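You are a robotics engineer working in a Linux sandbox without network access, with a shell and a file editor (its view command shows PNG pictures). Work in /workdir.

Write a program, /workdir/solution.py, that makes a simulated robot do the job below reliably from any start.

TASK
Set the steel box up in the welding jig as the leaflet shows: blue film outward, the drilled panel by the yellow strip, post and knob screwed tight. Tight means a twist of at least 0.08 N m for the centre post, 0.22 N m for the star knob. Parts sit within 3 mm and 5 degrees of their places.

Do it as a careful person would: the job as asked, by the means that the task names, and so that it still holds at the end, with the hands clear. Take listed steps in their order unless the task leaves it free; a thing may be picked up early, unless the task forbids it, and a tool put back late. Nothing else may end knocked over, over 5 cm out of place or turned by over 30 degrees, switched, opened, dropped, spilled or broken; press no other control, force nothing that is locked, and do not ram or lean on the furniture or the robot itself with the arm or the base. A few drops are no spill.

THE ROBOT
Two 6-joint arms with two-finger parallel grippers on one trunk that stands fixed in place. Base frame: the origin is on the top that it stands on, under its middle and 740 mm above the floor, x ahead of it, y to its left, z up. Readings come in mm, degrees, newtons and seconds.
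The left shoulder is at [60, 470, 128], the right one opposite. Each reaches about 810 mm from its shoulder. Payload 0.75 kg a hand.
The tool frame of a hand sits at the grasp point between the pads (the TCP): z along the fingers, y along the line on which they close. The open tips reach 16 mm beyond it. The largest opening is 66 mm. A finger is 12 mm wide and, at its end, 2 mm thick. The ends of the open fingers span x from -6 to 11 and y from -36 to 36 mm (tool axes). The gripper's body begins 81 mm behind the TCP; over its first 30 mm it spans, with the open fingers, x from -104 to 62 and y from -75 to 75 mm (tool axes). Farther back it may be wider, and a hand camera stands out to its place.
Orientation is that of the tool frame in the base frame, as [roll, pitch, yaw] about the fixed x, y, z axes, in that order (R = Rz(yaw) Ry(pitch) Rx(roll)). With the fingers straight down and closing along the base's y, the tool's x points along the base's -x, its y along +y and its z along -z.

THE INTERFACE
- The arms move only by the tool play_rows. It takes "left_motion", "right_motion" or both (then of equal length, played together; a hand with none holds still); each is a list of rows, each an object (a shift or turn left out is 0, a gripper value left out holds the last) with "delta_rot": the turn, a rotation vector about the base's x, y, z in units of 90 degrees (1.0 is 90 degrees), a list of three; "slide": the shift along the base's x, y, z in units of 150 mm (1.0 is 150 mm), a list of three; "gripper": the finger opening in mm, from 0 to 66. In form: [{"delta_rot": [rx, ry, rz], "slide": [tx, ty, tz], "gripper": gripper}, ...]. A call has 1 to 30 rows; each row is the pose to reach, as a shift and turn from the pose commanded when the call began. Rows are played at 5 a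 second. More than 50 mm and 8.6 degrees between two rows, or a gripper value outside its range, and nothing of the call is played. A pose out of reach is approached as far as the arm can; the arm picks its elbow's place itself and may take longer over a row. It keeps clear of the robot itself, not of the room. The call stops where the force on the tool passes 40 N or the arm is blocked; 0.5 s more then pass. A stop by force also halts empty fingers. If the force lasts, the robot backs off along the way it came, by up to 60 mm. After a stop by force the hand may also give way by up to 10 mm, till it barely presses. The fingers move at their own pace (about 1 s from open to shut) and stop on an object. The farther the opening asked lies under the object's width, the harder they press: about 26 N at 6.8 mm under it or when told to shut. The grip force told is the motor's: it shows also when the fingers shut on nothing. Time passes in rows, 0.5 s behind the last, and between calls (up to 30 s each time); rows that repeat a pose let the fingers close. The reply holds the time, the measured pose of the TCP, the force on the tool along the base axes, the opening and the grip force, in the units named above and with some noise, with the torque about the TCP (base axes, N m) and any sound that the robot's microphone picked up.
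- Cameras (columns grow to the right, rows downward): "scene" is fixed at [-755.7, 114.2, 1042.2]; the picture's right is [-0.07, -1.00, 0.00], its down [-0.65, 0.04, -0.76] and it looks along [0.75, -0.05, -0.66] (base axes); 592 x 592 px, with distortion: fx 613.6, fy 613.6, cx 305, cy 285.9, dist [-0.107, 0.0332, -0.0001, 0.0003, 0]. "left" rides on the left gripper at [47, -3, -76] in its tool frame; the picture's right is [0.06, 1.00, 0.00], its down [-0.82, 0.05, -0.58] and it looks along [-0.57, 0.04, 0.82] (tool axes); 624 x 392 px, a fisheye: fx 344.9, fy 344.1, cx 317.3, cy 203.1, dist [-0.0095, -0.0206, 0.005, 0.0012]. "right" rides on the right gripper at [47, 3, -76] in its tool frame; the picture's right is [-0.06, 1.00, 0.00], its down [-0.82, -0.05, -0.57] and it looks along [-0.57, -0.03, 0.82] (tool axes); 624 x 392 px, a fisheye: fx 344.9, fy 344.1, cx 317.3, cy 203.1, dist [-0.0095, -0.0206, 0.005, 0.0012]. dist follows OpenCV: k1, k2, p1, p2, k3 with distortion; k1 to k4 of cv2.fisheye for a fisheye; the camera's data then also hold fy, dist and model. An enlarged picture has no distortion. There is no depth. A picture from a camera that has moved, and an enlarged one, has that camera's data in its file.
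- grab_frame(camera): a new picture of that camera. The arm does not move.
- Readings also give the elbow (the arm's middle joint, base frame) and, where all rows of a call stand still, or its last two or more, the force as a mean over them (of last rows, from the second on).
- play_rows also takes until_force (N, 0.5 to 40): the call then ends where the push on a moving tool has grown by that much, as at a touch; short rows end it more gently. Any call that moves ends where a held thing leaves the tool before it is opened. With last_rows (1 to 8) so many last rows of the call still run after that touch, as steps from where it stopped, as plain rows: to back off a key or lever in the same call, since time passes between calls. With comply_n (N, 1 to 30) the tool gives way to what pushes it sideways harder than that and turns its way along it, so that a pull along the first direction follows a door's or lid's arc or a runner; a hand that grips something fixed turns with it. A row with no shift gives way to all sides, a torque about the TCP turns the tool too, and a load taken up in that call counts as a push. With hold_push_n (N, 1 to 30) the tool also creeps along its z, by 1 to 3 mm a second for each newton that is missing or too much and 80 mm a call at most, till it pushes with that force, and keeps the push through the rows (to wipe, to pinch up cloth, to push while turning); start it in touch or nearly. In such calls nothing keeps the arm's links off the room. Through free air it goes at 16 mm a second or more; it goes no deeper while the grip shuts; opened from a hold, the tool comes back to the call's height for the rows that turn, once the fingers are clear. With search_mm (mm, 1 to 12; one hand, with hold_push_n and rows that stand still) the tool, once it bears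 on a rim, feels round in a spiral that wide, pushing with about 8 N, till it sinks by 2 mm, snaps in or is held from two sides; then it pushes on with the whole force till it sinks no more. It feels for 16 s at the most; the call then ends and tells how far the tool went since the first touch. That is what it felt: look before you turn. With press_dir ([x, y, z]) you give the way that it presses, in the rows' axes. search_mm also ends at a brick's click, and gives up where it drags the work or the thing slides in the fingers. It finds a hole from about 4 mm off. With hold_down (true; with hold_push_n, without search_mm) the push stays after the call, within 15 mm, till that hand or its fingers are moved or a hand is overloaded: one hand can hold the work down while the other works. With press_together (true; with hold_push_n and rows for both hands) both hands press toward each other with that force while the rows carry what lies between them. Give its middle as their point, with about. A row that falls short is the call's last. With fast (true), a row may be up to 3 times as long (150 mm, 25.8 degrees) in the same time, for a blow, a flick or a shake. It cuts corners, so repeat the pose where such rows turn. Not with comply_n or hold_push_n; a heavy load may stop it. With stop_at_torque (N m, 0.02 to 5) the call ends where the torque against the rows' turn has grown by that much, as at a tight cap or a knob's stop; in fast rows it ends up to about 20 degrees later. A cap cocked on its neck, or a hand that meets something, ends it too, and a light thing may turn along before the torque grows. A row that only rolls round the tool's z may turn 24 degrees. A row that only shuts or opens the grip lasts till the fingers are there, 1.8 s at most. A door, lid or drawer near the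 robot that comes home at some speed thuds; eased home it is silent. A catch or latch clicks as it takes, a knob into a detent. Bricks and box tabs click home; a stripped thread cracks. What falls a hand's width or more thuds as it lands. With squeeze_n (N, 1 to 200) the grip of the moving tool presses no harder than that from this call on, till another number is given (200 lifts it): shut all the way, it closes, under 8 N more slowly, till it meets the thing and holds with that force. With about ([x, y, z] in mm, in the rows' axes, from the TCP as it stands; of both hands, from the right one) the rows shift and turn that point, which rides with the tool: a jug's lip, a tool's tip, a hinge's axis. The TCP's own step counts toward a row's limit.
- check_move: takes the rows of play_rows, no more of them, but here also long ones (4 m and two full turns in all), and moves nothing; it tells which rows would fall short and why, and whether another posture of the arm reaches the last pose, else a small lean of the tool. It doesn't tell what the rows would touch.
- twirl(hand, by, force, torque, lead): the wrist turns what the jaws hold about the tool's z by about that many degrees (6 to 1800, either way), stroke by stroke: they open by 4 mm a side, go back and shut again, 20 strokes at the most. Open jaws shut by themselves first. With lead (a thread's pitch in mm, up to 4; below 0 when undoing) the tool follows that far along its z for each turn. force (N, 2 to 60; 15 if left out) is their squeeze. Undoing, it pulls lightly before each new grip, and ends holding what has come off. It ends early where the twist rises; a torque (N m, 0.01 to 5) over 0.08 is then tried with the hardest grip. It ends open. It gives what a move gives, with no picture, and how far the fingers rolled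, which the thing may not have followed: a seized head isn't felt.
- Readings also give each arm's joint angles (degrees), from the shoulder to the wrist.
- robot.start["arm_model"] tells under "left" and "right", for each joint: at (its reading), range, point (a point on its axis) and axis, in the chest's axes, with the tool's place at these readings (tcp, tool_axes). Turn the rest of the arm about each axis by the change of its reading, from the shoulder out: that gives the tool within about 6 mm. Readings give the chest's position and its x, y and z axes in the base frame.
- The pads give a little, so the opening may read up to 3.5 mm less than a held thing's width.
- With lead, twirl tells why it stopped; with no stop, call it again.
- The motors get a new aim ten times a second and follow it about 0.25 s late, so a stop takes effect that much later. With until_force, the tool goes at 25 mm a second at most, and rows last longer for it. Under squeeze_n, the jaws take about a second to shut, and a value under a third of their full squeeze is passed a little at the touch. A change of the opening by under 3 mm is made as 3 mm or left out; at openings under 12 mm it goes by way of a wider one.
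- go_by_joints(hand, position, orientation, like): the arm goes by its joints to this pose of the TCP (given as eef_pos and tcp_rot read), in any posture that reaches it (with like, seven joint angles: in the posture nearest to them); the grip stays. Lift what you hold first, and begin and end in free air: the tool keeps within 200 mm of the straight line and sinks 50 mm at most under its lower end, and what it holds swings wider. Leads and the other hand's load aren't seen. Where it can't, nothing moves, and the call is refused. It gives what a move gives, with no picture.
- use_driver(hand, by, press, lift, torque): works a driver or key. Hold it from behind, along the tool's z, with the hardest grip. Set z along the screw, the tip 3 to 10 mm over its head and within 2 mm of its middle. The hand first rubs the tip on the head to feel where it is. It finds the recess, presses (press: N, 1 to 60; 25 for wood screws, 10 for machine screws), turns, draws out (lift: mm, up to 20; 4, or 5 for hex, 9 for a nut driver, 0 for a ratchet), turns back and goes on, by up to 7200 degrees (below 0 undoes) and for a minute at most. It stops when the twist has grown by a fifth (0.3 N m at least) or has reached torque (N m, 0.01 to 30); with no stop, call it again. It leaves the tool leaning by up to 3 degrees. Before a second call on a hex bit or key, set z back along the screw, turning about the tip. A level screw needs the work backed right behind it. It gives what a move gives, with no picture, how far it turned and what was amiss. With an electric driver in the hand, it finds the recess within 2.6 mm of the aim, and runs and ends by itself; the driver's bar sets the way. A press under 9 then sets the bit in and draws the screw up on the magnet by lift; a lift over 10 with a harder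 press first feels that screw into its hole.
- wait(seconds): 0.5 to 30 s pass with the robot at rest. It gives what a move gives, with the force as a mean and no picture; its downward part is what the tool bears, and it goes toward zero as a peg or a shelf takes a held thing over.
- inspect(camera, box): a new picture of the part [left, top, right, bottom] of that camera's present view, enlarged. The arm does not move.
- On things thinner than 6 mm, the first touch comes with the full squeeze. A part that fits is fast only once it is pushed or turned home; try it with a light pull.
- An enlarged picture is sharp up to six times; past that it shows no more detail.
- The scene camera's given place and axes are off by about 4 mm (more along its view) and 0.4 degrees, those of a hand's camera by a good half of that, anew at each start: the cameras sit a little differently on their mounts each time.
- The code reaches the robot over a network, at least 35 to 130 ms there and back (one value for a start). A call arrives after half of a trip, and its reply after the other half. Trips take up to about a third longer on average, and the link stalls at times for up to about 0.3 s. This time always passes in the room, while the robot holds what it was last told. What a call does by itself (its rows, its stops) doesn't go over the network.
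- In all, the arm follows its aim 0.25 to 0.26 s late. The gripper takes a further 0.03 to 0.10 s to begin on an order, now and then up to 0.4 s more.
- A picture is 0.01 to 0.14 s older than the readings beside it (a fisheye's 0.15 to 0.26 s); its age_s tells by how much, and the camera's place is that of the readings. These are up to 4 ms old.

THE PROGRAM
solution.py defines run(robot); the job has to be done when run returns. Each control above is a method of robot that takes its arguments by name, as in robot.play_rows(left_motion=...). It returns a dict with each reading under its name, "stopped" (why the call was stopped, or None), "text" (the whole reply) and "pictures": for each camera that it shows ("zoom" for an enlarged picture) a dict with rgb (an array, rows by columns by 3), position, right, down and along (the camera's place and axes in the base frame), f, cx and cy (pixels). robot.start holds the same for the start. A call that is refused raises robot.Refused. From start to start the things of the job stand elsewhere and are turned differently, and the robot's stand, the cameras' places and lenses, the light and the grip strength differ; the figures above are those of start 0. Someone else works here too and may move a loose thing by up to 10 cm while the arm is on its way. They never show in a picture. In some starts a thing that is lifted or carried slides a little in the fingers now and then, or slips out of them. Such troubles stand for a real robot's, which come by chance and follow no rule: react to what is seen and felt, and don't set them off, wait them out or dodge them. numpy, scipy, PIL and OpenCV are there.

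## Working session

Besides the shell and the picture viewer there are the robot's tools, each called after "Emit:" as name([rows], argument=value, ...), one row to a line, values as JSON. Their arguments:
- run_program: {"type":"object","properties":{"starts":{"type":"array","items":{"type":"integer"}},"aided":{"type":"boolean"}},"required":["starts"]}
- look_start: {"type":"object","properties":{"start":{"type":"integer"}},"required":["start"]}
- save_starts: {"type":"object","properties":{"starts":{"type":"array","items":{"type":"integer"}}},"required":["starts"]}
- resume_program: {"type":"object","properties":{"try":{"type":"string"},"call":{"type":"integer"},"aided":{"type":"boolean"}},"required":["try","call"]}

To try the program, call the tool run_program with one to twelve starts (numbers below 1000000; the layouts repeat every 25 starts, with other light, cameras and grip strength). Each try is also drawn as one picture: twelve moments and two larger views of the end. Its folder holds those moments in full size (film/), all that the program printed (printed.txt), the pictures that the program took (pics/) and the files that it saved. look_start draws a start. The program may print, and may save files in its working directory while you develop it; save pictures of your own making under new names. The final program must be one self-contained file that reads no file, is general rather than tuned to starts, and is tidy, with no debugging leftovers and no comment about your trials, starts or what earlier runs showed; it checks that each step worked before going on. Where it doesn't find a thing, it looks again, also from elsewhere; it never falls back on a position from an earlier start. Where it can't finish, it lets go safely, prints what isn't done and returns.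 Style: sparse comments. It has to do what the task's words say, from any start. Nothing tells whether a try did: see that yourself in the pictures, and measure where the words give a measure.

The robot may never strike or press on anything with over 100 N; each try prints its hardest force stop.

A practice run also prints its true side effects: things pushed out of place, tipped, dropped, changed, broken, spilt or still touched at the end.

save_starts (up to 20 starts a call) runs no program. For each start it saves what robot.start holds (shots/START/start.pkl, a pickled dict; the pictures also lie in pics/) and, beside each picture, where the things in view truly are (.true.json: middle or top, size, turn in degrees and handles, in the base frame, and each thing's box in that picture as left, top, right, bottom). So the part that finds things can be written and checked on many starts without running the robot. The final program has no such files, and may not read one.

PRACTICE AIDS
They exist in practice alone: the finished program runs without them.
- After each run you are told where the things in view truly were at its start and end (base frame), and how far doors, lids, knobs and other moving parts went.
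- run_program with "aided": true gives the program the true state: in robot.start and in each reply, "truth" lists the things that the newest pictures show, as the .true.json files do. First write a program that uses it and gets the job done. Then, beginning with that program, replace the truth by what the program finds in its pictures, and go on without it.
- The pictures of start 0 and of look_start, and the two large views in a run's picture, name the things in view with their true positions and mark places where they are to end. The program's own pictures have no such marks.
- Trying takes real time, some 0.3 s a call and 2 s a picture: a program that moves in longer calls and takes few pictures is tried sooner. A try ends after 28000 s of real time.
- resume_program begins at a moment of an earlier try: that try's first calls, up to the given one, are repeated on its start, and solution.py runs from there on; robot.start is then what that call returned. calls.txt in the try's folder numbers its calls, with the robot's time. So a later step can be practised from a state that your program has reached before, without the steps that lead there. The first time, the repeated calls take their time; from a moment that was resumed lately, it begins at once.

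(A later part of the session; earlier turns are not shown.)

```bash
cd /workdir && cat src/g_arm.py src/h_find.py
```

```text
class Trouble(Exception):
    """A step did not work."""


class Arm:
    """One arm, steered in joint space with its droop and friction taken into account."""

    DROOP = vec(0, 0.165, 0.16, 0.85, 0.55, 0)
    BAND = vec(0.22, 0.15, 0.3, 0.06, 0.06, 0)
    SCATTER = vec(0.14, 0.16, 0.2, 0.1, 0.1, 0.1)
    LEEWAY = vec(0.15, 1, 1, 1.5, 1.5, 0.6)

    def __init__(self, robot, side):
        self.robot, self.side = robot, side
        self.shoulder = vec(*robot.start["arm_model"][side]["point"][0][:2], 0) + vec(*robot.start["chest position"])
        self.model = Calibration(self.shoulder)
        self.load, self.lens = 0.0, None
        self.note(robot.start)
        self.guess_aim()

    def note(self, reply):
        self.reply = reply
        said = {k[len(self.side) + 1:]: v for k, v in reply.items() if k.startswith(self.side + "_")}
        self.read = pose(said["eef_pos"], Rotation.from_euler("xyz", said["tcp_rot"], degrees=True).as_matrix())
        self.angles, self.opening = said["joint angles"], said["opening"]
        self.q = backward(self.read, self.shoulder, clamp=True)

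    def guess_aim(self):
        """Estimate the commanded pose, after a call that moved it by itself."""
        self.bias, self.way, self.goal = np.zeros(6), np.zeros(6), self.q
        self.aim, self.sure = self.command(self.q, 0), False

    def fix_aim(self):
        """In free air, give the robot a commanded pose that is known exactly."""
        if not self.sure:
            self.guess_aim()
            try:
                self.note(self.robot.go_by_joints(
                    hand=self.side, position=self.aim[:3, 3].tolist(), like=self.angles,
                    orientation=Rotation.from_matrix(self.aim[:3, :3]).as_euler("xyz", degrees=True).tolist()))
                self.sure = not self.reply["stopped"]
            except self.robot.Refused:
                pass

    @property
    def T(self):
        return self.model.tool(self.q, self.load)

    def joints(self, T):
        q = self.model.joints(T, self.load)
        if slack(q) < -1.5:
            raise Trouble("a pose is out of reach")
        return q

    def command(self, q, way):
        band = self.BAND + vec(0, 0.06, 0, 0, 0, 0) * abs(self.model.torques(q, self.load))
        return forward(q - self.DROOP * self.model.torques(q, 4 * self.load) - self.bias + way * band, self.shoulder)

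    def rows(self, aims):
        rows, last = [], 0 * Z
        for T in aims:
            turn = rotvec(T[:3, :3] @ self.aim[:3, :3].T)
            last = min(turn, turn - 360 * unit(turn), key=lambda r: norm(r - last))
            rows.append({"slide": ((T[:3, 3] - self.aim[:3, 3]) / 150).tolist(), "delta_rot": (last / 90).tolist()})
        return rows

    def send(self, aims, grip=None, **options):
        """Play commanded poses; False if the robot stopped them."""
        steps, last = [], self.aim
        for T in aims:
            far, turn = gap(T, last)
            n = max(1, math.ceil(far / 49), math.ceil(turn / 8.5))
            steps += [blend(last, T, (i + 1) / n) for i in range(n)]
            last = T
        for i in range(0, len(steps), 30):
            rows = self.rows(steps[i:i + 30])
            if grip is not None:
                for row in rows:
                    row["gripper"] = float(np.clip(grip, 0, 66))
            self.note(self.robot.play_rows(**{self.side + "_motion": rows}, **options))
            self.aim = steps[i + len(rows) - 1]
            if self.reply["stopped"] or "out of reach" in self.reply["text"]:
                self.guess_aim()
                if "measured one" in self.reply["text"]:
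                    self.aim = self.read
                return False
        return True

    def allows(self, corners):
        """Whether the robot would go through these postures without meeting itself."""
        n = 28 // len(corners)
        path = [q for a, b in zip([self.q] + corners, corners) for q in np.linspace(a, b, n + 1)[1:]]
        rows = self.rows([self.command(q, 0) for q in path])
        try:
            text = self.robot.check_move(**{self.side + "_motion": rows})["text"]
            if "fall short" in text: say('CHECK', text[:300], *corners)  #dev
            return "fall short" not in text
        except self.robot.Refused:
            return True

    def follow(self, path, grip=None, learn=0.0, exact=False, rest=1, **options):
        """Go through these readings, one a row; a share of what is missed corrects the later commands."""
        aims, last, start = [], self.goal, self.goal
        for q in path:
            self.way = np.where(np.abs(q - last) > 0.02, np.sign(q - last), self.way)
            aims.append(self.command(q, self.way))
            last = q
        # The robot passes over very small changes of the command; a slight roll makes it take them up.
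        aims += [aims[-1] @ pose(R=rz(1.2))] * exact + aims[-1:] * rest
        self.goal = last
        if not self.send(aims, grip, **options):
            return False
        moved = (np.abs(last - start) > 0.02) | (np.arange(6) > 2)
        self.bias = np.clip(self.bias + learn * moved * (self.q - last), -self.LEEWAY, self.LEEWAY)
        return np.abs(self.q - last)[:3].max() < 4

    def miss(self, T, point):
        now = self.T
        return np.concatenate([apply(T, point) - apply(now, point), rotvec(T[:3, :3] @ now[:3, :3].T)])

    def nudge(self, T, point, within, rows=1, free=True):
        """A small step toward a pose that stirs as few joints as will do, since each that moves adds scatter."""
        joints, now = self.model.frames(self.q, np.zeros(6))
        axes = np.array([R @ axis for (_, R), axis in zip(joints, AXES)])
        J = np.hstack([np.radians(np.cross(axes, apply(now, point) - [p for p, _ in joints])), axes]).T
        J, miss = J / vec(*within)[:, None], self.miss(T, point) / within
        options = []
        for k in range(56, 64):
            stirred = k >> np.arange(6) & 1
            used = J * stirred
            step = np.linalg.solve(used.T @ used + 0.2 * np.eye(6), used.T @ miss)
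            options.append((norm(miss - J @ step) ** 2 + norm(used * self.SCATTER) ** 2, k, step, stirred))
        step, stirred = min(options)[2:]
        self.way = np.sign(step)
        self.goal = np.where(stirred, self.q, np.clip(self.goal, self.q - 0.1, self.q + 0.1))
        path = [self.goal + step * (i + 1) / rows for i in range(rows)]
        return self.follow(path, learn=0.5 * free, exact=rows == 1)

    def settle(self, T, point=0 * Z, within=(0.4, 0.4, 1.2, 0.8, 0.8, 0.6), tries=7):
        """Bring a point of the tool to its place within so many mm and degrees."""
        for k in range(tries):
            miss = np.abs(self.miss(T, point) / within)
            if max(norm(miss[:2]), miss.max()) < 1 + 0.1 * k:
                break
            far, turn = gap(self.T, T)
            if not (self.line(T) if far > 7 or turn > 1.5 else self.nudge(T, point, within)):
                raise Trouble("the arm was stopped")

    def line(self, T, step=12.0, **options):
        start = self.T
        far, turn = gap(start, T)
        n = max(1, math.ceil(far / step), math.ceil(turn / 6))
        self.goal = self.q
        return self.follow([self.joints(blend(start, T, (i + 1) / n)) for i in range(n)], **options)

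    def sweep(self, corners, grip=None, pace=1.0):
        """Go from corner to corner in joint space, easing in and out."""
        path, last = [], self.q
        for q in corners:
            poses = [forward(last + (q - last) * s, self.shoulder) for s in np.linspace(0, 1, 7)]
            rows = 6 * max(max(far / 44, turn / 8) for far, turn in map(gap, poses, poses[1:])) / pace
            if rows > 0.05:
                speed = np.concatenate([[0.4], np.ones(max(0, math.ceil(rows - 0.8))), [0.4]])
                path += [last + (q - last) * s for s in np.cumsum(speed) / speed.sum()]
            last = q
        self.goal, self.bias = self.q, self.bias * 0.7
        if not self.follow(path or [last], grip, rest=2):
            raise Trouble("the arm was stopped on its way")

    def grip(self, opening, squeeze=200):
        self.send([self.aim] * 3, opening, squeeze_n=squeeze)
        return self.opening

    def twirl(self, by, torque):
        """Turn what stands between the fingers; True if it came up tight."""
        self.note(self.robot.twirl(hand=self.side, by=by, force=15, torque=torque, lead=1.25))
        self.guess_aim()
        return "rose to the torque" in self.reply["text"]

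    def look(self, centre=None, radius=0.0):
        """A picture from the hand, enlarged round a ball if one is given."""
        if centre is None:
            view = View(self.robot.grab_frame(camera=self.side)["pictures"][self.side])
        else:
            wide = self.lens
            p = apply(inv(self.T @ self.model.camera(wide.given)), centre)
            half = float(np.clip(wide.f[0] * radius / norm(p), 52, 190))
            c = np.clip(wide.pixels(p), half, vec(wide.w, wide.h) - half - 1)
            box = [int(v) for v in (*(c - half), *(c + half))]
            view = View(self.robot.inspect(camera=self.side, box=box)["pictures"]["zoom"])
        view.given = inv(self.read) @ view.T
        if self.lens:
            view.given[:3, 3] = self.lens.given[:3, 3]
        view.q, view.tool = self.q, self.T
        view.T = view.tool @ self.model.camera(view.given)
        view.mask_fingers(view.tool, self.opening + 1.2 * (self.load > 0))
        if centre is None:
            self.lens = view
        return view


COLOURS = {
    "yellow": lambda l, r, b: (l > 0.35) & (r < 0.03) & (b < -0.42),
    "red": lambda l, r, b: r > 0.5,
    "ochre": lambda l, r, b: (l > -0.5) & (l < 0.6) & (r > 0.01) & (r < 0.3) & (b < -0.32),
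    "tan": lambda l, r, b: (l > 0.15) & (r > -0.04) & (r < 0.15) & (b < -0.08) & (b > -0.32),
    "blue": lambda l, r, b: (r < -0.25) & (b > 0.26),
    "white": lambda l, r, b: (l > 0.42) & (r < -0.07) & (b > 0.03),
    "black": lambda l, r, b: (l < 0.2) & (r < -0.06) & (r > -0.25) & (b > 0.05),
    "grey": lambda l, r, b: (r < -0.07) & (r > -0.22) & (b > 0.07),
}
LEVEL = (20, 20, 2, 0.3, 0.3, 10)
LOOSE = (10, 10, 10, 3, 3, 3)


def blobs(view, colour, level, least, others=()):
    """Patches of a colour that cover at least so many mm2, as their points on a level; largest first."""
    eye = view.T[:3, 3]
    mask = COLOURS[colour](*view.tint) & view.free
    P = view.on_plane(np.argwhere(mask)[:, ::-1], level)
    mask[mask] = (np.abs(P).max(1) < 900) & ~screened(P, eye, others, 3)
    _, labels, stats, _ = cv2.connectedComponentsWithStats(mask.astype(np.uint8))
    found = []
    for k in np.flatnonzero(stats[1:, 4] >= 12) + 1:
        P = view.on_plane(np.argwhere(labels == k)[:, ::-1], level)
        area = float((np.linalg.norm(eye - P, axis=1) ** 3).sum() / (eye[2] - level) / view.f[0] ** 2)
        if area > least:
            found.append((area, P))
    return sorted(found, key=lambda f: -f[0])


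def long_axis(P):
    return np.linalg.eigh(np.cov(P[:, :2].T))[1][:, 1]


def find_jig(view, jig):
    """The jig in a picture from afar, by its yellow strip."""
    tries = []
    for _, P in blobs(view, "yellow", FEET + PLATE, 300)[:3]:
        for flip in (0, 180):
            R = rz(heading(long_axis(P)) + flip)
            for along in (-60, 0, 60):
                T = pose(P.mean(0) + R @ vec(along, 96, -PLATE), R)
                tries += search(view, jig, T, 35, (-4, -2, 0, 2, 4))[:1]
    tries.sort(key=lambda t: -t[0])
    return best(refine([view], jig, T, (20, 20, 6, 0.4, 0.4, 5), (4, 3, 2)) for _, T in tries[:4])


def find_fingertips(view, opening):
    """How far the fingertips lie from where the camera's given place puts them."""
    tips = make_fingertips(opening)
    view.free[:] = True
    fits = []
    for depth in (-6, -2, 2, 6):
        T = view.tool @ pose(Z * depth)
        _, start, end = best_shift(view, tips, T, view.f[0] / 10, blur=2.7)
        T = pose(swing(view, T, start, end)[:3, 3], T[:3, :3])
        fits.append(refine([view], tips, T, (5, 5, 5, 0.01, 0.01, 0.01), (6, 4, 3, 2)))
    return best(fits)


def find_leaflet(views, leaflet, centre):
    """The leaflet's stand, as a white slope above the table that faces the work."""
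    x, s = (a.ravel() for a in np.meshgrid(np.linspace(-200, 200, 9), (0.04, 0.3, 0.6, 0.95)))
    face = np.stack([x, 150 * s - 97, 260 * s + 2], 1)
    beside = np.vstack([face[:9] * (1, 1, 0) - Y * 15, face[[0, 8, 9, 17]] * (1.15, 1, 1)])
    maps = []
    for view in views:
        l, r, b = view.tint
        white = np.where(view.free, ((l > 0.3) & (r < -0.05) & (b > 0.02)) - 0.5, 0).astype(np.float32)
        white[[0, -1]] = white[:, [0, -1]] = 0
        maps.append(cv2.GaussianBlur(white, (0, 0), 2))

    def scores(tries):
        c, s = np.cos(np.radians(tries[:, 2:])), np.sin(np.radians(tries[:, 2:]))
        x, y, z = np.vstack([face, beside]).T
        P = np.stack([tries[:, :1] + c * x - s * y, tries[:, 1:2] + s * x + c * y, 0 * c + z], -1)
        white = sum(sample(m, view.project(P)) for m, view in zip(maps, views))
        return white[:, :len(face)].mean(1) - white[:, len(face):].mean(1) + 0.5 * white[:, :9].mean(1)

    tries = np.array([(*(centre + rz(a) @ X * r)[:2], a - 90 + turn) for r in range(220, 520, 20)
                      for a in range(-180, 180, 4) for turn in range(-30, 31, 10)])
    for size in (12, 6, 3):
        top = tries[np.argsort(-scores(tries))[:6]]
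        steps = np.stack(np.meshgrid(*[np.arange(-2, 3)] * 3), -1).reshape(-1, 3) * (size, size, size / 4)
        tries = (top[:, None] + steps).reshape(-1, 3)
    x, y, yaw = tries[scores(tries).argmax()]
    return refine(views, leaflet, pose((x, y, 0), rz(yaw)), (10, 10, 1, 0.2, 0.2, 3), (6, 4, 3))


def shown(view, thing, T, others):
    """The pixels of a thing's skin that nothing else hides, and their share of the whole."""
    P = apply(T, thing.skin)
    uv = view.project(P)
    keep = view.inside(uv, 2) & ((P - view.T[:3, 3]) @ view.T[:3, 2] > 5)
    uv = uv[keep].round().astype(int)
    uv = uv[view.free[uv[:, 1], uv[:, 0]] & ~screened(P[keep], view.T[:3, 3], others, -1)]
    return uv, len(uv) / len(P)


def coloured(view, thing, T, others):
    """How much of a thing's place in the picture has its colour."""
    centre = apply(T, thing.middle)
    uv, _ = shown(view, thing, pose(centre, 0.85 * np.eye(3)) @ pose(-centre) @ T, others)
    return float(COLOURS[thing.colour](*view.tint[:, uv[:, 1], uv[:, 0]]).mean()) if len(uv) else 0.0


def polish(view, thing, T, others, loose=False):
    """Fit a thing that lies as supposed or, if loose, may also be propped up."""
    sigma = (8, 8, 5, 9, 9, 9) if loose else (8, 8, 1.5, 0.4, 0.4, 9)
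    scale = view.f[0] / norm(T[:3, 3] - view.T[:3, 3])
    reaches = (12, 8, 5, 3, 2) if scale > 2.5 else (6, 4, 3, 2) if scale > 1.2 else (3, 3, 2)
    return refine([view], thing.shape, T, sigma, reaches, others, pose(apply(T, thing.middle)))


def fit_at(view, thing, spot, reach, levels, others):
    """The best fit of a thing that lies in any of its ways near the line of sight to a spot."""
    eye = view.T[:3, 3]
    fits = []
    for R, period in thing.rests:
        tries = []
        for level in levels:
            height = apply(thing.lying(R, spot, level), thing.middle)[2]
            centre = eye + (spot - eye) * (height - eye[2]) / (spot[2] - eye[2])
            yaws = np.arange(0, period, min(12, 280 / thing.radius))
            tries += search(view, thing.shape, thing.lying(R, centre, level), reach, yaws, others, centre)[:2]
        fits += [polish(view, thing, T, others) for _, T in tries]
        if best(fits).share > 0.88 and len(fits) <= 2 * len(levels) and thing.radius > 30:
            break
    fit = best(fits)
    if 0.3 < fit.share < 0.88:
        for start in sorted(fits, key=lambda f: -f.score)[:2]:
            centre = apply(start.T, thing.middle)
            for tilt in [0 * Z] + [rz(a) @ X * 330 / thing.radius for a in range(0, 360, 60)]:
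                T = shifted(turned(start.T, rot(tilt), centre), unit(eye - centre) * 4)
                propped = polish(view, thing, T, others, True)
                if propped.score > fit.score + 0.15 * fit.count:
                    fits.append(propped)
    return best(fits)


def find_things(views, thing, world, count=1, avoid=()):
    """Poses of things of one kind, from patches of their colour that nothing known explains."""
    others = world.screens(thing)
    masks = world.screens(thing, world.board)
    size = np.prod(np.sort(np.ptp(thing.skin, axis=0))[1:])
    patches = []
    for view in views:
        for area, P in blobs(view, thing.colour, thing.middle[2], 0.15 * size, masks):
            spot = P.mean(0)
            T = thing.lying(thing.rests[0][0], spot)
            if area < 3.5 * size and norm(spot[:2] - world.arm.shoulder[:2]) < 860:
                whole = shown(view, thing, T, others)[1] * min(1.0, area / size + 0.4)
                patches.append((whole ** 3 / norm(spot - view.T[:3, 3]), view, spot))
    found, tried = [], []
    for _, view, spot in sorted(patches, key=lambda p: -p[0])[:12 * count]:
        taken = list(avoid) + [apply(f.T, thing.middle) for f in found if f.share > 0.8]
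        if sum(norm(spot - s) < 25 for s in tried) < 2 and all(norm((spot - s)[:2]) > thing.radius for s in taken):
            tried.append(spot)
            fit = fit_at(view, thing, spot, 0.3 * thing.radius, world.levels(spot, thing), others)
            if fit.share > 0.55 and coloured(view, thing, fit.T, others) > 0.4:
                found.append(fit)
            if sum(f.share > 0.8 for f in found) == count:
                break
    poses = []
    for fit in sorted(found, key=lambda f: -f.share):
        if all(norm(apply(fit.T, thing.middle) - apply(T, thing.middle)) > thing.radius for T in poses):
            poses.append(fit.T)
    return poses[:count]


def clearest(views, thing, T, others, count):
    """The pictures that show a thing best."""
    ranks = [shown(v, thing, T, others)[1] ** 3 / norm(apply(T, thing.middle) - v.T[:3, 3]) for v in views]
    return [views[k] for k in np.argsort(ranks)[::-1][:count] if ranks[k] > 1e-4]


def find_on_peg(views, post, world):
    others, options = world.screens(post), []
    for side in (-75, 75):
        T = pose(apply(world.board.T, (side, 0, 12)))
        fits = [polish(view, post, U, others) for view in clearest(views, post, T, others, 3)
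                for _, U in search(view, post.shape, T, 6, others=others)]
        options += [(np.mean([f.share for f in fits]), best(fits))] if fits else []
    fit = max(options, key=lambda o: o[0], default=(0, best([])))[1]
    return fit.T if fit.share > 0.55 else None


def levelled(T, height=0.0):
    return pose((*T[:2, 3], height), rz(heading(T[:3, 0])))


def find_rack(views, world):
    """The rack, by the blue panels that stand in it."""
    others = world.screens(world.rack, *world.panels)
    row = make_rack()
    for x in RACK_SLOTS:
        row.boxes.append((vec(x - 1, -50, 10), vec(x + 1, 50, 80)))
        for side in (1, -1):
            for z, face in ((80, Z), (72.5, X * side)):
                row.line((x + side, -42, z), (x + side, 42, z), face)
    patches, fits = [], []
    for view in views:
        found = [P for area, P in blobs(view, "blue", 50, 500, others)
                 if area < 40000 and norm(P.mean(0) - world.arm.shoulder) < 700]
        groups = [np.vstack([Q for Q in found if norm(Q.mean(0) - P.mean(0)) < 170]) for P in found]
        patches += [(view, max(groups, key=len))] if groups else []
    for view, P in sorted(patches, key=lambda p: -len(p[1]))[:3]:
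        for _, T in search(view, row, pose(P.mean(0) * (1, 1, 0)), 50, range(0, 180, 4), others)[:2]:
            fits += [refine([view], row, T @ pose(X * step), (8, 8, 0.1, 0.02, 0.02, 4), (4, 3, 2), others)
                     for step in (-46, 0, 46)]
    return levelled(best(fits).T) if best(fits).share > 0.5 else None


def sort_panels(views, panels, world):
    """Which panel stands in which slot of the rack, and which way its film faces."""
    slots = [world.rack.T @ pose((x, 0, 10), rz(90)) for x in RACK_SLOTS]
    scores = np.zeros((len(slots), len(panels), 2))
    for i, slot in enumerate(slots):
        others = world.screens(*panels) + [(world.short[0].shape, T) for T in slots if T is not slot]
        for view in clearest(views, world.plain, slot, others, 5):
            for j, k in np.ndindex(len(panels), 2):
                T = slot @ pose(R=rz(180 * k))
                fit = refine([view], panels[j].shape, T, (2, 2, 1, 0.3, 0.3, 0.5), (3, 2), others)
                facing = unit(view.T[:3, 3] - T[:3, 3]) @ T[:3, 1]
                scores[i, j, k] += max(fit.score, -100) + 600 * facing * (coloured(view, panels[j], T, others) - 0.2)
    for i, j in zip(*linear_sum_assignment(-scores.max(2))):
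        panels[j].T = slots[i] @ pose(R=rz(180 * scores[i, j].argmax())) if scores[i, j].max() > 100 else None
```

```bash
cd /workdir && cat src/i_world.py src/j_plan.py
```

```text
def loft(sections, step):
    """Points on the skin of a body given as rectangles (z, x0, x1, y0, y1), with its first end."""
    points = []
    for a, b in zip(sections, sections[1:]):
        for z, x0, x1, y0, y1 in np.linspace(a, b, 1 + math.ceil(abs(a[0] - b[0]) / step)):
            x, y = np.meshgrid(np.linspace(x0, x1, 1 + math.ceil((x1 - x0) / step)),
                               np.linspace(y0, y1, 1 + math.ceil((y1 - y0) / step)))
            skin = np.ones(x.shape, bool)
            skin[1:-1, 1:-1] = not points
            points.append(np.stack([x[skin], y[skin], 0 * x[skin] + z], 1))
    return np.vstack(points)


def with_radius(P, r):
    return np.hstack([P, np.full((len(P), 1), r)])


FINGER = np.vstack([loft([(16, -3, 7.2, 0, 2), (-2, -9, 13, 1.5, 10)], 4.5),
                    loft([(-7, -11, 15, 2, 12.5), (-38, -22, 26, 4, 27), (-66, -20, 22, 5, 27)], 9)])
PALM = np.vstack([loft([(-73, -27, 27, -78, 78), (-105, -30, 30, -78, 78)], 10),
                  loft([(-115, -30, 30, -30, 30), (-170, -35, 35, -35, 35)], 18),
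                  loft([(-81, -104, -55, -24, 24), (-135, -104, -55, -24, 24)], 12),
                  loft([(-105, -45, -35, -15, 15), (-135, -45, -35, -15, 15)], 10),
                  loft([(-71, 48, 55, -12, 9), (-83, 39, 63, -12, 9), (-98, 30, 52, -12, 9)], 7)])
NIMBLE = 5.0


def hand_points(opening):
    """Balls that make up the hand; the fingers may come nearer to things than the rest."""
    finger = FINGER + Y * opening / 2
    return np.vstack([with_radius(np.vstack([finger, finger * (1, -1, 1)]), -NIMBLE), with_radius(PALM, 0)])


class World:
    """What is known to stand on the table."""

    def __init__(self, arm):
        self.arm = arm
        trunk, foot, (x, y) = Shape(), Shape(), arm.shoulder[:2]
        trunk.drums += [(0, 0, 50, 0, 110), (0, 0, 28, 0, 1100)]
        foot.drums += [(x, y, 105, 0, 25), (x, y, 62, 0, 150)]
        self.trunk, self.foot = Thing("trunk", trunk, T=np.eye(4)), Thing("foot", foot, T=np.eye(4))
        self.jig, self.leaflet = Thing("jig", make_jig()), Thing("leaflet", make_leaflet())
        self.rack, self.board = Thing("panel rack", make_rack()), Thing("peg board", make_board(), "tan")
        self.post, self.cover, self.knob = new_post(), new_cover(), new_knob()
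        self.ring = new_disc("purge ring", "ochre", 0.1, 21, 10.45, 14)
        self.washer = new_disc("washer", "white", 0.02, 15, 5.85, 10)
        self.blocks = [new_block() for _ in range(4)]
        self.drilled, self.plain = new_panel("drilled panel", 75, True), new_panel("long panel", 75)
        self.short = [new_panel("short panel", 50) for _ in range(2)]
        self.panels = [self.drilled, self.plain] + self.short
        self.parts = [self.post, self.ring, *self.blocks, *self.panels, self.cover, self.washer, self.knob]
        self.ground = [arm.shoulder[:2]]

    def known(self, *skip):
        things = [self.trunk, self.jig, self.leaflet, self.rack, self.board] + self.parts
        return [t for t in things if t.T is not None and t not in skip]

    def obstacles(self, *skip):
        return Obstacles(self.known(*skip), self.foot)

    def screens(self, *skip):
        return [(t.shape, t.T) for t in self.known(*skip) + [self.foot]]

    def levels(self, spot, thing):
        """The heights of what a thing near this spot may lie on."""
        levels = [0.0]
        for base, top in ((self.board, 12.0), (self.jig, FEET + PLATE)):
            if base.T is not None and base is not thing:
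                beyond = (np.abs(apply(inv(base.T), spot)) - base.skin.max(0))[:2].max()
                levels = levels * int(beyond > -25) + [top] * int(beyond < 15)
        return levels

    def bare_spots(self, part):
        """Handy places between things that were seen on the table, those with the most room first."""
        table, obstacles = cv2.convexHull(np.float32(self.ground)), self.obstacles(part)
        spots = []
        for distance in range(300, 481, 30):
            for bearing in range(-64, 41, 4):
                spot = self.arm.shoulder * (1, 1, 0) + rz(bearing) @ X * distance
                room = obstacles.distance(vec(*spot[:2], 15, part.radius)[None], table=False, limit=110)
                if room > 15 and cv2.pointPolygonTest(table, (float(spot[0]), float(spot[1])), True) > 0:
                    spots.append((abs(distance - 390) / 5 + max(0, -45 - bearing) - room, spot))
        spots = [spot for _, spot in sorted(spots, key=lambda s: s[0])]
        return spots[:1] + [spot for spot in spots if norm(spot - spots[0]) > 80][:1]


class Obstacles:
    def __init__(self, things, foot):
        frames, halves, rounds = [], [], []
        for thing in things + [foot]:
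            for T, half, is_round in thing.shape.solids:
                frames.append(thing.T @ T)
                halves.append(half)
                rounds.append(is_round)
        frames = np.array(frames)
        self.R, self.centre, self.half, self.round = frames[:, :3, :3], frames[:, :3, 3], np.array(halves), np.array(rounds)
        self.extent = (np.abs(self.R) @ self.half[..., None])[..., 0]
        self.foreign = np.arange(len(frames)) < len(frames) - len(foot.shape.drums)

    def distance(self, balls, table=True, among=True, limit=40.0):
        """The least gap between the balls and anything else, up to a limit."""
        P, r = balls[:, :3], balls[:, 3]
        least = min(limit, float((P[:, 2] - r).min())) if table else limit
        reach = self.extent + limit + r.max()
        near = ((self.centre - reach < P.max(0)) & (self.centre + reach > P.min(0))).all(1) & among
        for k in np.flatnonzero(near):
            close = (np.abs(P - self.centre[k]) < reach[k]).all(1)
            if close.any():
                Q = np.abs((P[close] - self.centre[k]) @ self.R[k])
                if self.round[k]:
                    Q = np.stack([np.hypot(Q[:, 0], Q[:, 1]), 0 * Q[:, 0], Q[:, 2]], 1)
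                Q -= self.half[k]
                d = np.linalg.norm(np.maximum(Q, 0), axis=1) + np.minimum(Q.max(1), 0)
                least = min(least, float((d - r[close]).min()))
        return least

    def around(self, T, balls, **options):
        return self.distance(np.hstack([apply(T, balls[:, :3]), balls[:, 3:]]), **options)

    def around_arm(self, q, shoulder):
        points = chain(q, shoulder)[0]
        links = [with_radius(np.linspace(points[1], points[2], 9)[2:], 42),
                 with_radius(np.linspace(points[2], points[3], 9), 48)]
        return self.distance(np.vstack(links), among=self.foreign)


def raised(T, height, shoulder):
    """The pose at least so high, drawn in where the arm is too short for it."""
    T = shifted(T, Z * max(0.0, height - T[2, 3]))
    w = T[:3, 3] - HAND * T[:3, 2] - shoulder
    room = math.sqrt(max(585 ** 2 - w[2] ** 2, 0))
    return shifted(T, -unit(w * (1, 1, 0)) * max(0.0, norm(w[:2]) - room))


def route(arm, obstacles, start, end, balls, margin=14.0):
    """Corners in joint space of a free way between two postures, or None. It also keeps over any low stray thing."""
    def clearance(q):
        T = arm.model.tool(q, arm.load)
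        return vec(obstacles.around(T, balls), obstacles.around_arm(q, arm.shoulder), apply(T, balls[:, :3])[:, 2].min() - 28)

    def passable(a, b):
        n = math.ceil(max(np.abs(b - a) * (0.55, 0.55, 0.45, 0.25, 0.25, 0.15)))
        first, last = clearance(a) - 1, clearance(b) - 1
        return all((clearance(a + (b - a) * s) >= np.minimum(margin, np.minimum(first + 4 * n * s, last + 4 * n * (1 - s)))).all()
                   for s in np.random.default_rng(0).permutation(np.linspace(0, 1, n + 2)[1:-1]))

    def over(q, height):
        return backward(raised(forward(q, arm.shoulder), height, arm.shoulder), arm.shoulder)

    def hub(q, height):
        middle = backward(pose(arm.shoulder * (1, 1, 0) + (320, 0, height), downward(0)), arm.shoulder)
        return vec(q[0], *middle[1:5], q[5])

    ways = [[]]
    for height in (110, 140, 175, 215, 260, 330):
        a, b = over(start, height), over(end, height)
        ways += [[b], [a], [a, b]]
    for height in (215, 260, 330):
        a, b = over(start, height), over(end, height)
        ways += [[a, hub(start, height), b], [a, hub(end, height), b], [a, hub(start, height), hub(end, height), b],
                 [hub(start, height), hub(end, height)]]
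    for way in ways:
        if all(slack(q) > min(1, slack(start), slack(end)) - 0.5 for q in way):
            corners = [start] + [q for q in way if min(norm(q - start), norm(q - end)) > 0.01] + [end]
            if all(clearance(q).min() >= margin for q in corners[1:-1]) and all(map(passable, corners, corners[1:])):
                return corners[1:]
    return None


def lean(T):
    return angle(T[:3, 2], -Z)


def backed(T, distance):
    return T @ pose(-Z * distance)


class Seat:
    """Where a part is to go: poses on a base, and the heights over them at which it has to enter something."""

    def __init__(self, base, poses, gates=(), bulge=0.0, plumb=False):
        self.base, self.poses, self.gates, self.bulge, self.plumb = base, poses, gates, bulge, plumb
        self.hover = max([*gates, 70 * (bulge > 0)]) + 22

    def goal(self, k):
        return self.poses[k] if self.base is None else self.base.T @ self.poses[k]

    def over(self, k, rise, aside=(0, 0)):
        return shifted(self.goal(k) @ pose((*aside, 0)), Z * rise)


class Planner:
    """Weighs holds and places by the arm's reach and the room round the hand."""

    STEEPEST = 61.0
    STANDOFF = 50.0

    def __init__(self, arm, world):
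        self.arm, self.world = arm, world
        self.barred = []

    def strain(self, poses, obstacles, opening, load):
        """How awkward it is to go through these poses; infinite where it cannot be done."""
        balls, reach, room = hand_points(opening), 30.0, 25.0
        if any(far < 12 and turn < 5 for far, turn in (gap(poses[0], T) for T in self.barred)):
            return math.inf
        postures = []
        for T in poses:
            postures.append(self.arm.model.joints(T, load))
            reach = min(reach, slack(postures[-1]))
            if reach < 0.3:
                return math.inf
        for T in poses:
            room = min(room, obstacles.around(T, balls, limit=25))
            if room < 6.2:
                return math.inf
        if np.ptp(postures, axis=0).max() > 40 or obstacles.around_arm(postures[0], self.arm.shoulder) < 10:
            return math.inf
        return 5 / (1.5 + reach) + 3 / (room - 5) + (lean(poses[0]) / 40) ** 2

    def standoff(self, T):
        return shifted(backed(T, self.STANDOFF), Z * lean(T) / 4)

    def taking(self, part, T, width, obstacles):
        """The cost of taking a part with the tool at T, and the opening to come with."""
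        for spare, extra in ((16, 0.0), (9, 0.7)):
            opening = min(66.0, width + spare)
            way = [T, backed(T, 12), backed(T, 25), self.standoff(T)]
            cost = self.strain(way, obstacles, opening, 0.0)
            if cost < math.inf:
                lifts = slack(self.arm.model.joints(shifted(T, Z * 25), part.mass)) > 0
                return cost + extra if lifts else math.inf, opening
        return math.inf, 66.0

    def placing(self, part, G, width, seat, obstacles):
        """The cost of the best of a seat's poses for a part held in this way, and that pose's number."""
        options = [(math.inf, 0)]
        for k in range(len(seat.poses)):
            T = seat.goal(k) @ G
            if lean(T) < (4 if seat.plumb else self.STEEPEST) and (lean(T) / 40) ** 2 + 0.3 < min(options)[0]:
                way = [T, backed(T, 20), self.standoff(T), shifted(T, Z * 15), shifted(T, Z * seat.hover)]
                options.append((self.strain(way, obstacles, min(66.0, width + 8), part.mass), k))
        return min(options)

    def stopovers(self, part, most=180.0):
        """Seats on the bare table where a part can be taken anew, tilted by so much at most; the most upright first."""
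        spots = [] if part in self.world.panels else self.world.bare_spots(part)
        for R in sorted((R for R, _ in part.rests), key=lambda R: -R[2, 2]):
            tilt = angle(R[:, 2], Z)
            # A tilted part is laid crosswise to the arm, which can then lean over it from either end.
            poses = [part.lying(rz(a) @ R, spot) for spot in spots for a in ANY_WAY
                     if abs(unit(spot - self.arm.shoulder)[:2] @ (rz(a) @ R)[:2, 2]) < 0.55]
            if poses and tilt < min(most, 100):
                yield Seat(None, poses)

    def choose(self, part, seat):
        """The best way to take a part for a seat: cost, grip, the tool's pose on the part, opening; or None."""
        around, without = self.world.obstacles(), self.world.obstacles(part)
        options, chosen = [], (math.inf,)
        for grip in part.grips:
            least = min(lean(seat.goal(k) @ grip.G) for k in range(len(seat.poses)))
            starts = [S @ grip.G for S in part.spins if lean(part.T @ S @ grip.G) < self.STEEPEST]
            if starts and least < self.STEEPEST:
                options.append((grip.cost + (least / 40) ** 2 + min(lean(part.T @ G) / 40 for G in starts) ** 2, grip, starts))
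        for bound, grip, starts in sorted(options, key=lambda o: o[0]):
            if bound + 1.0 > chosen[0]:
                break
            takes = [(*self.taking(part, part.T @ G, grip.width, around), G) for G in starts]
            cost, opening, G = min(takes, key=lambda t: t[0])
            if cost < math.inf:
                cost += grip.cost + self.placing(part, grip.G, grip.width, seat, without)[0]
                if cost < chosen[0]:
                    chosen = cost, grip, G, opening
        return chosen if chosen[0] < math.inf else None
```

```bash
cd /workdir && cat src/k_eyes.py src/l_hands.py
```

```text
def aimed(point, distance, R, given):
    """The tool's pose with these axes at which a point shows clear of the fingers."""
    sight = R @ rot(Y * -15) @ Z
    return pose(point - distance * sight - R @ given[:3, 3], R)


class Scout:
    """Moves the arm about and keeps the knowledge of the table up to date."""

    HIGH = 305.0
    TOUR = ((5, 400), (0, 600), (-22, 600), (-45, 470), (-72, 580), (-68, 380), (-95, 520), (-92, 270))

    def __init__(self, robot):
        self.robot = robot
        self.arm = Arm(robot, "left")
        self.world = World(self.arm)
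        self.views = []
        self.held, self.G = None, None

    def balls(self, opening=None):
        balls = hand_points(max(self.arm.opening, opening or 0))
        if self.held:
            balls = np.vstack([balls, with_radius(apply(inv(self.G), self.held.skin), 0)])
        return balls

    def go(self, T, grip=None, beyond=()):
        """Go to a pose by a free way; False if there is none, or the robot would not go on beyond it."""
        arm = self.arm
        way = route(arm, self.world.obstacles(self.held), arm.q, arm.joints(T), self.balls(grip))
        say('no way' if way is None else 'go %d' % len(way))  #dev
        if way is None or not arm.allows(way + [arm.joints(U) for U in beyond]):
            return False
        arm.sweep(way, grip)
        return True

    def screens(self, *skip):
        if self.held:
            self.held.T = self.arm.T @ inv(self.G)
        return self.world.screens(*skip)

    def park_other_arm(self):
        other = Arm(self.robot, "right")
        if abs(other.q[0]) > 20:
            w = (other.read[:3, 3] - other.shoulder) * (1, 1, 0)
            q = backward(shifted(other.read, unit(w) * min(0, 380 - norm(w)) + Z * (330 - other.read[2, 3])),
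                         other.shoulder)
            other.sweep([q, q * (0, 1, 1, 1, 1, 0)])

    def overhead(self, point, yaw, tilt=0.0, toward=0.0):
        """The pose above everything from which a point of the table shows; None where the arm cannot take it."""
        arm = self.arm
        R = downward(yaw, tilt, toward)
        T = aimed(point, 0, R, arm.lens.given)
        sight = R @ rot(Y * -15) @ Z
        T = shifted(T, sight * (self.HIGH - T[2, 3]) / sight[2])
        if slack(arm.model.joints(T, 0)) > 3 and self.world.obstacles().around(T, self.balls()) > 20:
            return T
        return None

    def view_from_above(self, point, turn=0):
        bearing = heading(point - self.arm.shoulder)
        for tilt in (0, 10, 20, 30, 40):
            for side in (0, -30, -60, 180) if tilt else (0,):
                T = self.overhead(point, bearing + turn + side % -180, tilt, bearing + side)
                if T is not None and self.go(T, 66):
                    self.views = self.views[-19:] + [self.arm.look()]
                    return self.views[-1:]
        return []

    def tour(self, turn=0):
        views = []
        for bearing, distance in self.TOUR:
            views += self.view_from_above(self.arm.shoulder * (1, 1, 0) + rz(bearing) @ X * distance, turn)
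        return views

    def fit_base(self, view, base, reach):
        """Fit the jig, or a part on it, to a picture in which it may lie so many pixels off."""
        others = self.screens(base)
        starts = [base.T]
        if reach > 6:
            tries = []
            for yaw in np.arange(-(reach // 20), reach // 20 + 1) * 2.0:
                T = turned(base.T, rz(yaw))
                score, start, end = best_shift(view, base.shape, T, reach, others, 2.7)
                tries.append((score, swing(view, T, start, end)))
            starts = [T for _, T in sorted(tries, key=lambda t: -t[0])[:2]]
        sigma = LOOSE if reach > 20 else (3, 3, 3, 0.3, 0.3, 0.5)
        fit = best(refine([view], base.shape, T, sigma, (6, 6, 4, 3, 2), others) for T in starts)
        return fit if fit.share > 0.66 and fit.count > 110 else None

    def get_bearings(self):
        """Find the jig, and learn from sights of it how the hand and its camera truly stand."""
        arm, jig = self.arm, self.world.jig
        self.park_other_arm()
        arm.fix_aim()
        arm.look()
        arm.sweep([arm.joints(raised(arm.T, self.HIGH, arm.shoulder))], 66)
        self.scene = View(self.robot.grab_frame(camera="scene")["pictures"]["scene"])
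        seen = find_jig(self.scene, jig.shape).T
        jig.T = arm.model.origin = levelled(seen, FEET)
        out = heading(jig.centre - arm.shoulder)
        for yaw, tilt, toward in ((0, 0, 0), (80, 0, 0), (160, 15, 0), (90, 20, 90), (0, 20, -60),
                                  (-80, 15, 0), (-160, 0, 0), (-90, 20, -90), (0, 20, 0)):
            T = self.overhead(jig.T[:3, 3], out + yaw, tilt, out + toward)
            if T is None or not self.go(T):
                continue
            if not arm.model.mount.any():
                arm.grip(35)
                close = arm.look(apply(arm.T, Z * TIPS), 40)
                tips = find_fingertips(close, arm.opening)
                arm.model.mount -= deviation(tips.T, close.tool)[:3] * (tips.share > 0.8)
                arm.grip(66)
            self.views.append(arm.look())
            self.learn(self.views[-1], 60 if len(arm.model.sights) < 3 else 24)
        if len(arm.model.sights) < 4 or not arm.model.mount.any():
            raise Trouble("the hand's camera does not show the jig and the fingers well enough")
        for view in self.tour():
            self.learn(view, 24)
        for view in self.views:
            view.tool = arm.model.tool(view.q, 0)
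            view.T = view.tool @ arm.model.camera(view.given)
        self.scene_fix = jig.T @ inv(seen)

    def learn(self, view, reach):
        fit = self.fit_base(view, self.world.jig, reach)
        say('learn', fit and (round(fit.share, 2), fit.count))  #dev
        if fit and fit.count > 150:
            self.arm.model.learn(view.q, 0, view, fit)
            self.world.jig.T = self.arm.model.jig()

    def take_stock(self, views):
        """Find in these pictures whatever has no known place."""
        w = self.world
        if w.leaflet.T is None:
            w.leaflet.T = levelled(find_leaflet(views, w.leaflet.shape, w.jig.centre).T)
        if w.rack.T is None:
            w.rack.T = find_rack(views, w)
        panels = [p for p in w.panels if p.T is None]
        if panels and w.rack.T is not None:
            sort_panels(views, panels, w)
        for group in ([w.board], w.blocks, [w.post], [w.ring], [w.cover], [w.washer], [w.knob]):
            lost = [t for t in group if t.T is None]
            if lost == [w.post] and w.board.T is not None:
                w.post.T = find_on_peg(views, w.post, w)
                lost = lost * (w.post.T is None)
            if lost:
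                for thing, T in zip(lost, find_things(views, lost[0], w, len(lost))):
                    thing.T = T
                    say('found', thing)  #dev
        w.ground += [t.centre[:2] for t in w.known()]

    def seek(self, part):
        """Look for a part round its last place, then everywhere."""
        for turn in (0, 90, -90) * (part.last is not None):
            if part.T is None:
                self.take_stock(self.view_from_above(part.last * (1, 1, 0), turn))
        for turn in (0, 70):
            if part.T is None:
                self.take_stock(self.tour(turn) + self.view_from_above(self.world.jig.centre, turn))
        if part.T is None:
            raise Trouble("the %s is not to be found" % part.name)

    def review(self, view, part):
        """Bring a part and its neighbours up to date from a close picture; False if the part is not there."""
        w, seen = self.world, True
        for thing in [part] + w.known(part, w.trunk, w.jig):
            if getattr(thing, "mounted", False) or norm(thing.centre - part.centre) > thing.radius + 130:
                continue
            others = self.screens(thing)
            if thing is not part and shown(view, thing, thing.T, others)[1] < 0.3:
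                continue
            fit = polish(view, thing, thing.T, others, thing.propped)
            if thing is part and part not in w.panels and (fit.share < 0.85 or part in (w.ring, w.washer, w.knob)):
                fresh = fit_at(view, part, part.centre, 8, w.levels(part.centre, part), others)
                if fresh.score > fit.score + 0.08 * fit.count:
                    fit = fresh
            say('review', thing, round(fit.share, 2), fit.count, deviation(fit.T, thing.T))  #dev
            if fit.share > 0.62:
                thing.T = fit.T if isinstance(thing, Part) else levelled(fit.T, fit.T[2, 3])
            elif thing is part:
                seen = False
        return seen

    def anchor(self, view, base):
        """Refit the work in the jig to a picture; False if too little of it shows."""
        fit = self.fit_base(view, base, 6) or self.fit_base(view, base, 16)
        say('anchor', base.name, fit and (round(fit.share, 2), fit.count, deviation(fit.T, base.T)))  #dev
        if fit:
            D = fit.T @ inv(base.T)
            for thing in [self.world.jig] + [p for p in self.world.parts if p.mounted]:
                thing.T = D @ thing.T
        return fit is not None

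    def from_afar(self):
        """An enlarged picture of the jig from the fixed camera, with the hand as a screen in it."""
        jig = self.world.jig
        c = self.scene.project(apply(inv(self.scene_fix), jig.centre + Z * 45))
        half = 150 * self.scene.f[0] / norm(jig.centre - self.scene.T[:3, 3])
        box = [int(v) for v in (*(c - half), *(c + half))]
        view = View(self.robot.inspect(camera="scene", box=box)["pictures"]["zoom"])
        view.T = self.scene_fix @ view.T
        view.screens = [(make_hand(self.arm.opening), self.arm.T)]
        fit = refine([view], jig.shape, jig.T, (5, 5, 5, 0.3, 0.3, 0.3), (10, 6, 4, 3, 2), self.screens(jig))
        view.T = jig.T @ inv(fit.T) @ view.T
        keep(view, 'afar')  #dev
        say('afar', round(fit.share, 2), fit.count, deviation(fit.T, jig.T))  #dev
        return [view] if fit.share > 0.45 else []

    def fit_in_hand(self, view, afar=False):
        """Measure how the part sits in the fingers."""
        part, tool = self.held, self.arm.T
        others = self.screens(part)
        views = [view] + (self.from_afar() if afar else [])

        def fitted(x, z, turn):
            T = tool @ pose((x, 0, z + 8), rot(Y * turn)) @ pose(Z * -8) @ inv(self.G)
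            return refine(views, part.shape, T, (3, 0.6, 3, 1, 4, 1.5), (16, 11, 7, 4, 3, 2), others, tool)

        fit = fitted(0, 0, 0)
        if fit.share < 0.85:
            slid = best(fitted(x, z, turn) for x in (0, -4, 4) for z in (0, 5) for turn in (0, -7, 7, -18, 18))
            if slid.score > fit.score + 0.2 * slid.count:
                fit = slid
        say('in hand', part.name, round(fit.share, 2), fit.count, deviation(fit.T @ self.G, tool))  #dev
        if fit.share < 0.55:
            return False
        self.G = inv(fit.T) @ tool
        return True


class Handler(Scout):
    """Takes parts and sets them down."""

    PROBES = ((0, 0), (0, 0), (0, 0.9), (0, -0.9), (1.2, 0), (-1.2, 0))

    def __init__(self, robot):
        super().__init__(robot)
        self.planner = Planner(self.arm, self.world)
        self.width = 0.0

    @property
    def tip(self):
        """The foot of the held part in the tool's frame."""
        return inv(self.G)[:3, 3]

    def approach(self, part, seats):
        """Stand off a part, ready to take it for the first of these seats that it can be brought to."""
        arm, planner = self.arm, self.planner
        for _ in range(6):
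            if part.T is None:
                self.seek(part)
            choice = next(filter(None, (planner.choose(part, seat) for seat in seats())), None)
            if choice is None:
                raise Trouble("the %s cannot be taken where it lies" % part.name)
            cost, grip, G, opening = choice
            T = part.T @ G
            say('plan', part, 'cost %.1f width %d opening %d lean %d' % (cost, grip.width, opening, lean(T)), arm.joints(T))  #dev
            if not self.go(planner.standoff(T), opening, [T]):
                planner.barred.append(T)
                continue
            view = arm.look()
            if not self.review(view, part):
                part.last, part.T = part.centre, None
                self.take_stock([view])
                continue
            far, turn = gap(part.T @ G, T)
            if far < 8 and turn < 5:
                cost, fitting = planner.taking(part, part.T @ G, grip.width, self.world.obstacles())
                if cost < math.inf:
                    return grip, G, fitting
        raise Trouble("the %s is not where it was seen" % part.name)

    def take(self, part, seats):
        arm = self.arm
        grip, G, opening = self.approach(part, seats)
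        T = part.T @ G
        arm.fix_aim()
        arm.line(backed(T, 24), grip=opening)
        arm.settle(backed(T, 22), Z * TIPS, (0.8, 0.8, 1.5, 1, 1, 1))
        for back in (10, 0):
            arm.nudge(backed(T, back), Z * TIPS, (0.5, 0.5, 0.7, 1, 1, 1), rows=2, free=False)
        if norm(arm.miss(T, Z * TIPS)[:3]) > 4:
            raise Trouble("the fingers met something on their way to the %s" % part.name)
        arm.settle(T, Z * TIPS, (0.8, 0.8, 0.8, 1.2, 1.2, 1.2), 2)
        say('at grip', arm.miss(T, Z * TIPS))  #dev
        self.width = arm.grip(0)
        say('gripped', self.width, arm.miss(T, Z * TIPS))  #dev
        if not grip.width - 4.5 < self.width < grip.width + 2.5:
            arm.grip(opening)
            raise Trouble("the %s was missed" % part.name)
        self.held, self.width, part.mounted = part, grip.width, False
        slid = inv(part.T @ G) @ arm.T
        self.G = G @ pose(slid[:3, 3] * (1, 0, 1), rot(rotvec(slid[:3, :3]) * Y))
        arm.load = part.mass
        T = arm.T
        if not arm.line(shifted(T, Z * 25), 7):
            raise Trouble("the %s does not come free" % part.name)
        say('lifted', arm.miss(shifted(T, Z * 25), Z * TIPS), arm.opening)  #dev

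    def sight(self, seat, afar=False):
        view = self.arm.look()
        anchored = seat.base is None or self.anchor(view, seat.base)
        if not self.fit_in_hand(view, afar):
            raise Trouble("the %s does not show in the fingers" % self.held.name)
        return anchored

    def lower(self, at, start, end):
        """Go down in short strokes; the height that was reached."""
        arm, tip = self.arm, self.tip
        for rise in np.linspace(start, end, 1 + math.ceil((start - end) / 10))[1:]:
            arm.nudge(at(rise), tip, (0.3, 0.3, 1, 1.5, 1.5, 25 / self.held.radius), rows=2, free=False)
            short = -arm.miss(at(rise), tip)[2]
            say('stroke', round(rise, 1), arm.miss(at(rise), tip), vec(*arm.reply['left_force']))  #dev
            if short > 2.8:
                break
        return rise + short

    def enter(self, seat, k, gate):
        """Thread the held part through a gate, feeling about for it if it catches."""
        arm, part = self.arm, self.held
        within = (0.4, 0.4, 1.2, 0.8, 0.8, min(0.8, 25 / part.radius))
        for aside in self.PROBES:
            def at(rise):
                return seat.over(k, rise, aside) @ self.G

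            if gap(arm.T, at(gate + 3))[0] > 8:
                arm.line(at(gate + 5), 9)
            arm.settle(at(gate + 3), self.tip, within)
            self.sight(seat)
            arm.settle(at(gate + 3), self.tip, within)
            say('at gate', gate, aside, arm.miss(at(gate + 3), self.tip))  #dev
            height = self.lower(at, gate + 3, max(gate - 6, -1.5))
            if height < max(gate - 3, 1.5):
                return at, height
            arm.line(shifted(arm.T, Z * 6))
        raise Trouble("the %s does not go in" % part.name)

    def insert(self, seat, k):
        """Bring the held part into a seat."""
        arm, part = self.arm, self.held

        def at(rise, aside=0.0):
            return seat.over(k, rise, (0, aside)) @ self.G

        if not self.go(at(seat.hover, seat.bulge), beyond=[at(0)]):
            self.planner.barred.append(at(0))
            raise Trouble("there is no way to the place of the %s" % part.name)
        arm.fix_aim()
        self.sight(seat, part in self.world.panels)
        if seat.bulge:
            arm.settle(at(74, seat.bulge), self.tip, (0.8, 0.8, 2, 1, 1, 1))
            arm.line(at(seat.gates[0] + 5, seat.bulge), 7)
        way, height = at, seat.hover
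        for gate in seat.gates:
            way, height = self.enter(seat, k, gate)
        if height > 30 or not seat.gates:
            arm.line(way(9), 9)
            height = 9.0
        if height > 0.5:
            height = self.lower(way, height, -1.5 if seat.base else -3)
        self.sight(seat)
        far, turn = gap(arm.T @ inv(self.G), seat.goal(k))
        say('landed', round(height, 1), deviation(arm.T @ inv(self.G), seat.goal(k)))  #dev
        if far > (3 if seat.base else 6) or turn > (3.5 if seat.base else 8):
            raise Trouble("the %s does not go home" % part.name)

    def release(self):
        arm, part = self.arm, self.held
        part.T = arm.T @ inv(self.G)
        arm.grip(min(66, self.width + 8))
        self.held, arm.load = None, 0.0
        T = part.T @ self.G
        arm.line(backed(T, 20), 7)
        arm.line(self.planner.standoff(T))

    def holds(self):
        return self.arm.grip(0) > self.width - 4.5 and (self.width > 6 or self.fit_in_hand(self.arm.look()))

    def recover(self):
        """After a mishap, get the hand clear and find out what became of the part in it."""
        arm, part = self.arm, self.held
        if part and not self.holds():
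            self.held, arm.load = None, 0.0
            part.T, part.last = None, apply(arm.T, Z * TIPS)
        if self.held:
            rise = np.clip(self.world.jig.T[2, 3] + 150 - arm.T[2, 3], 0, 30)
            arm.line(raised(arm.T, arm.T[2, 3] + rise, arm.shoulder), 7)
        elif arm.T[2, 3] < 170:
            arm.line(backed(arm.T, 20), 7)
            arm.line(raised(arm.T, arm.T[2, 3] + 30, arm.shoulder))
```

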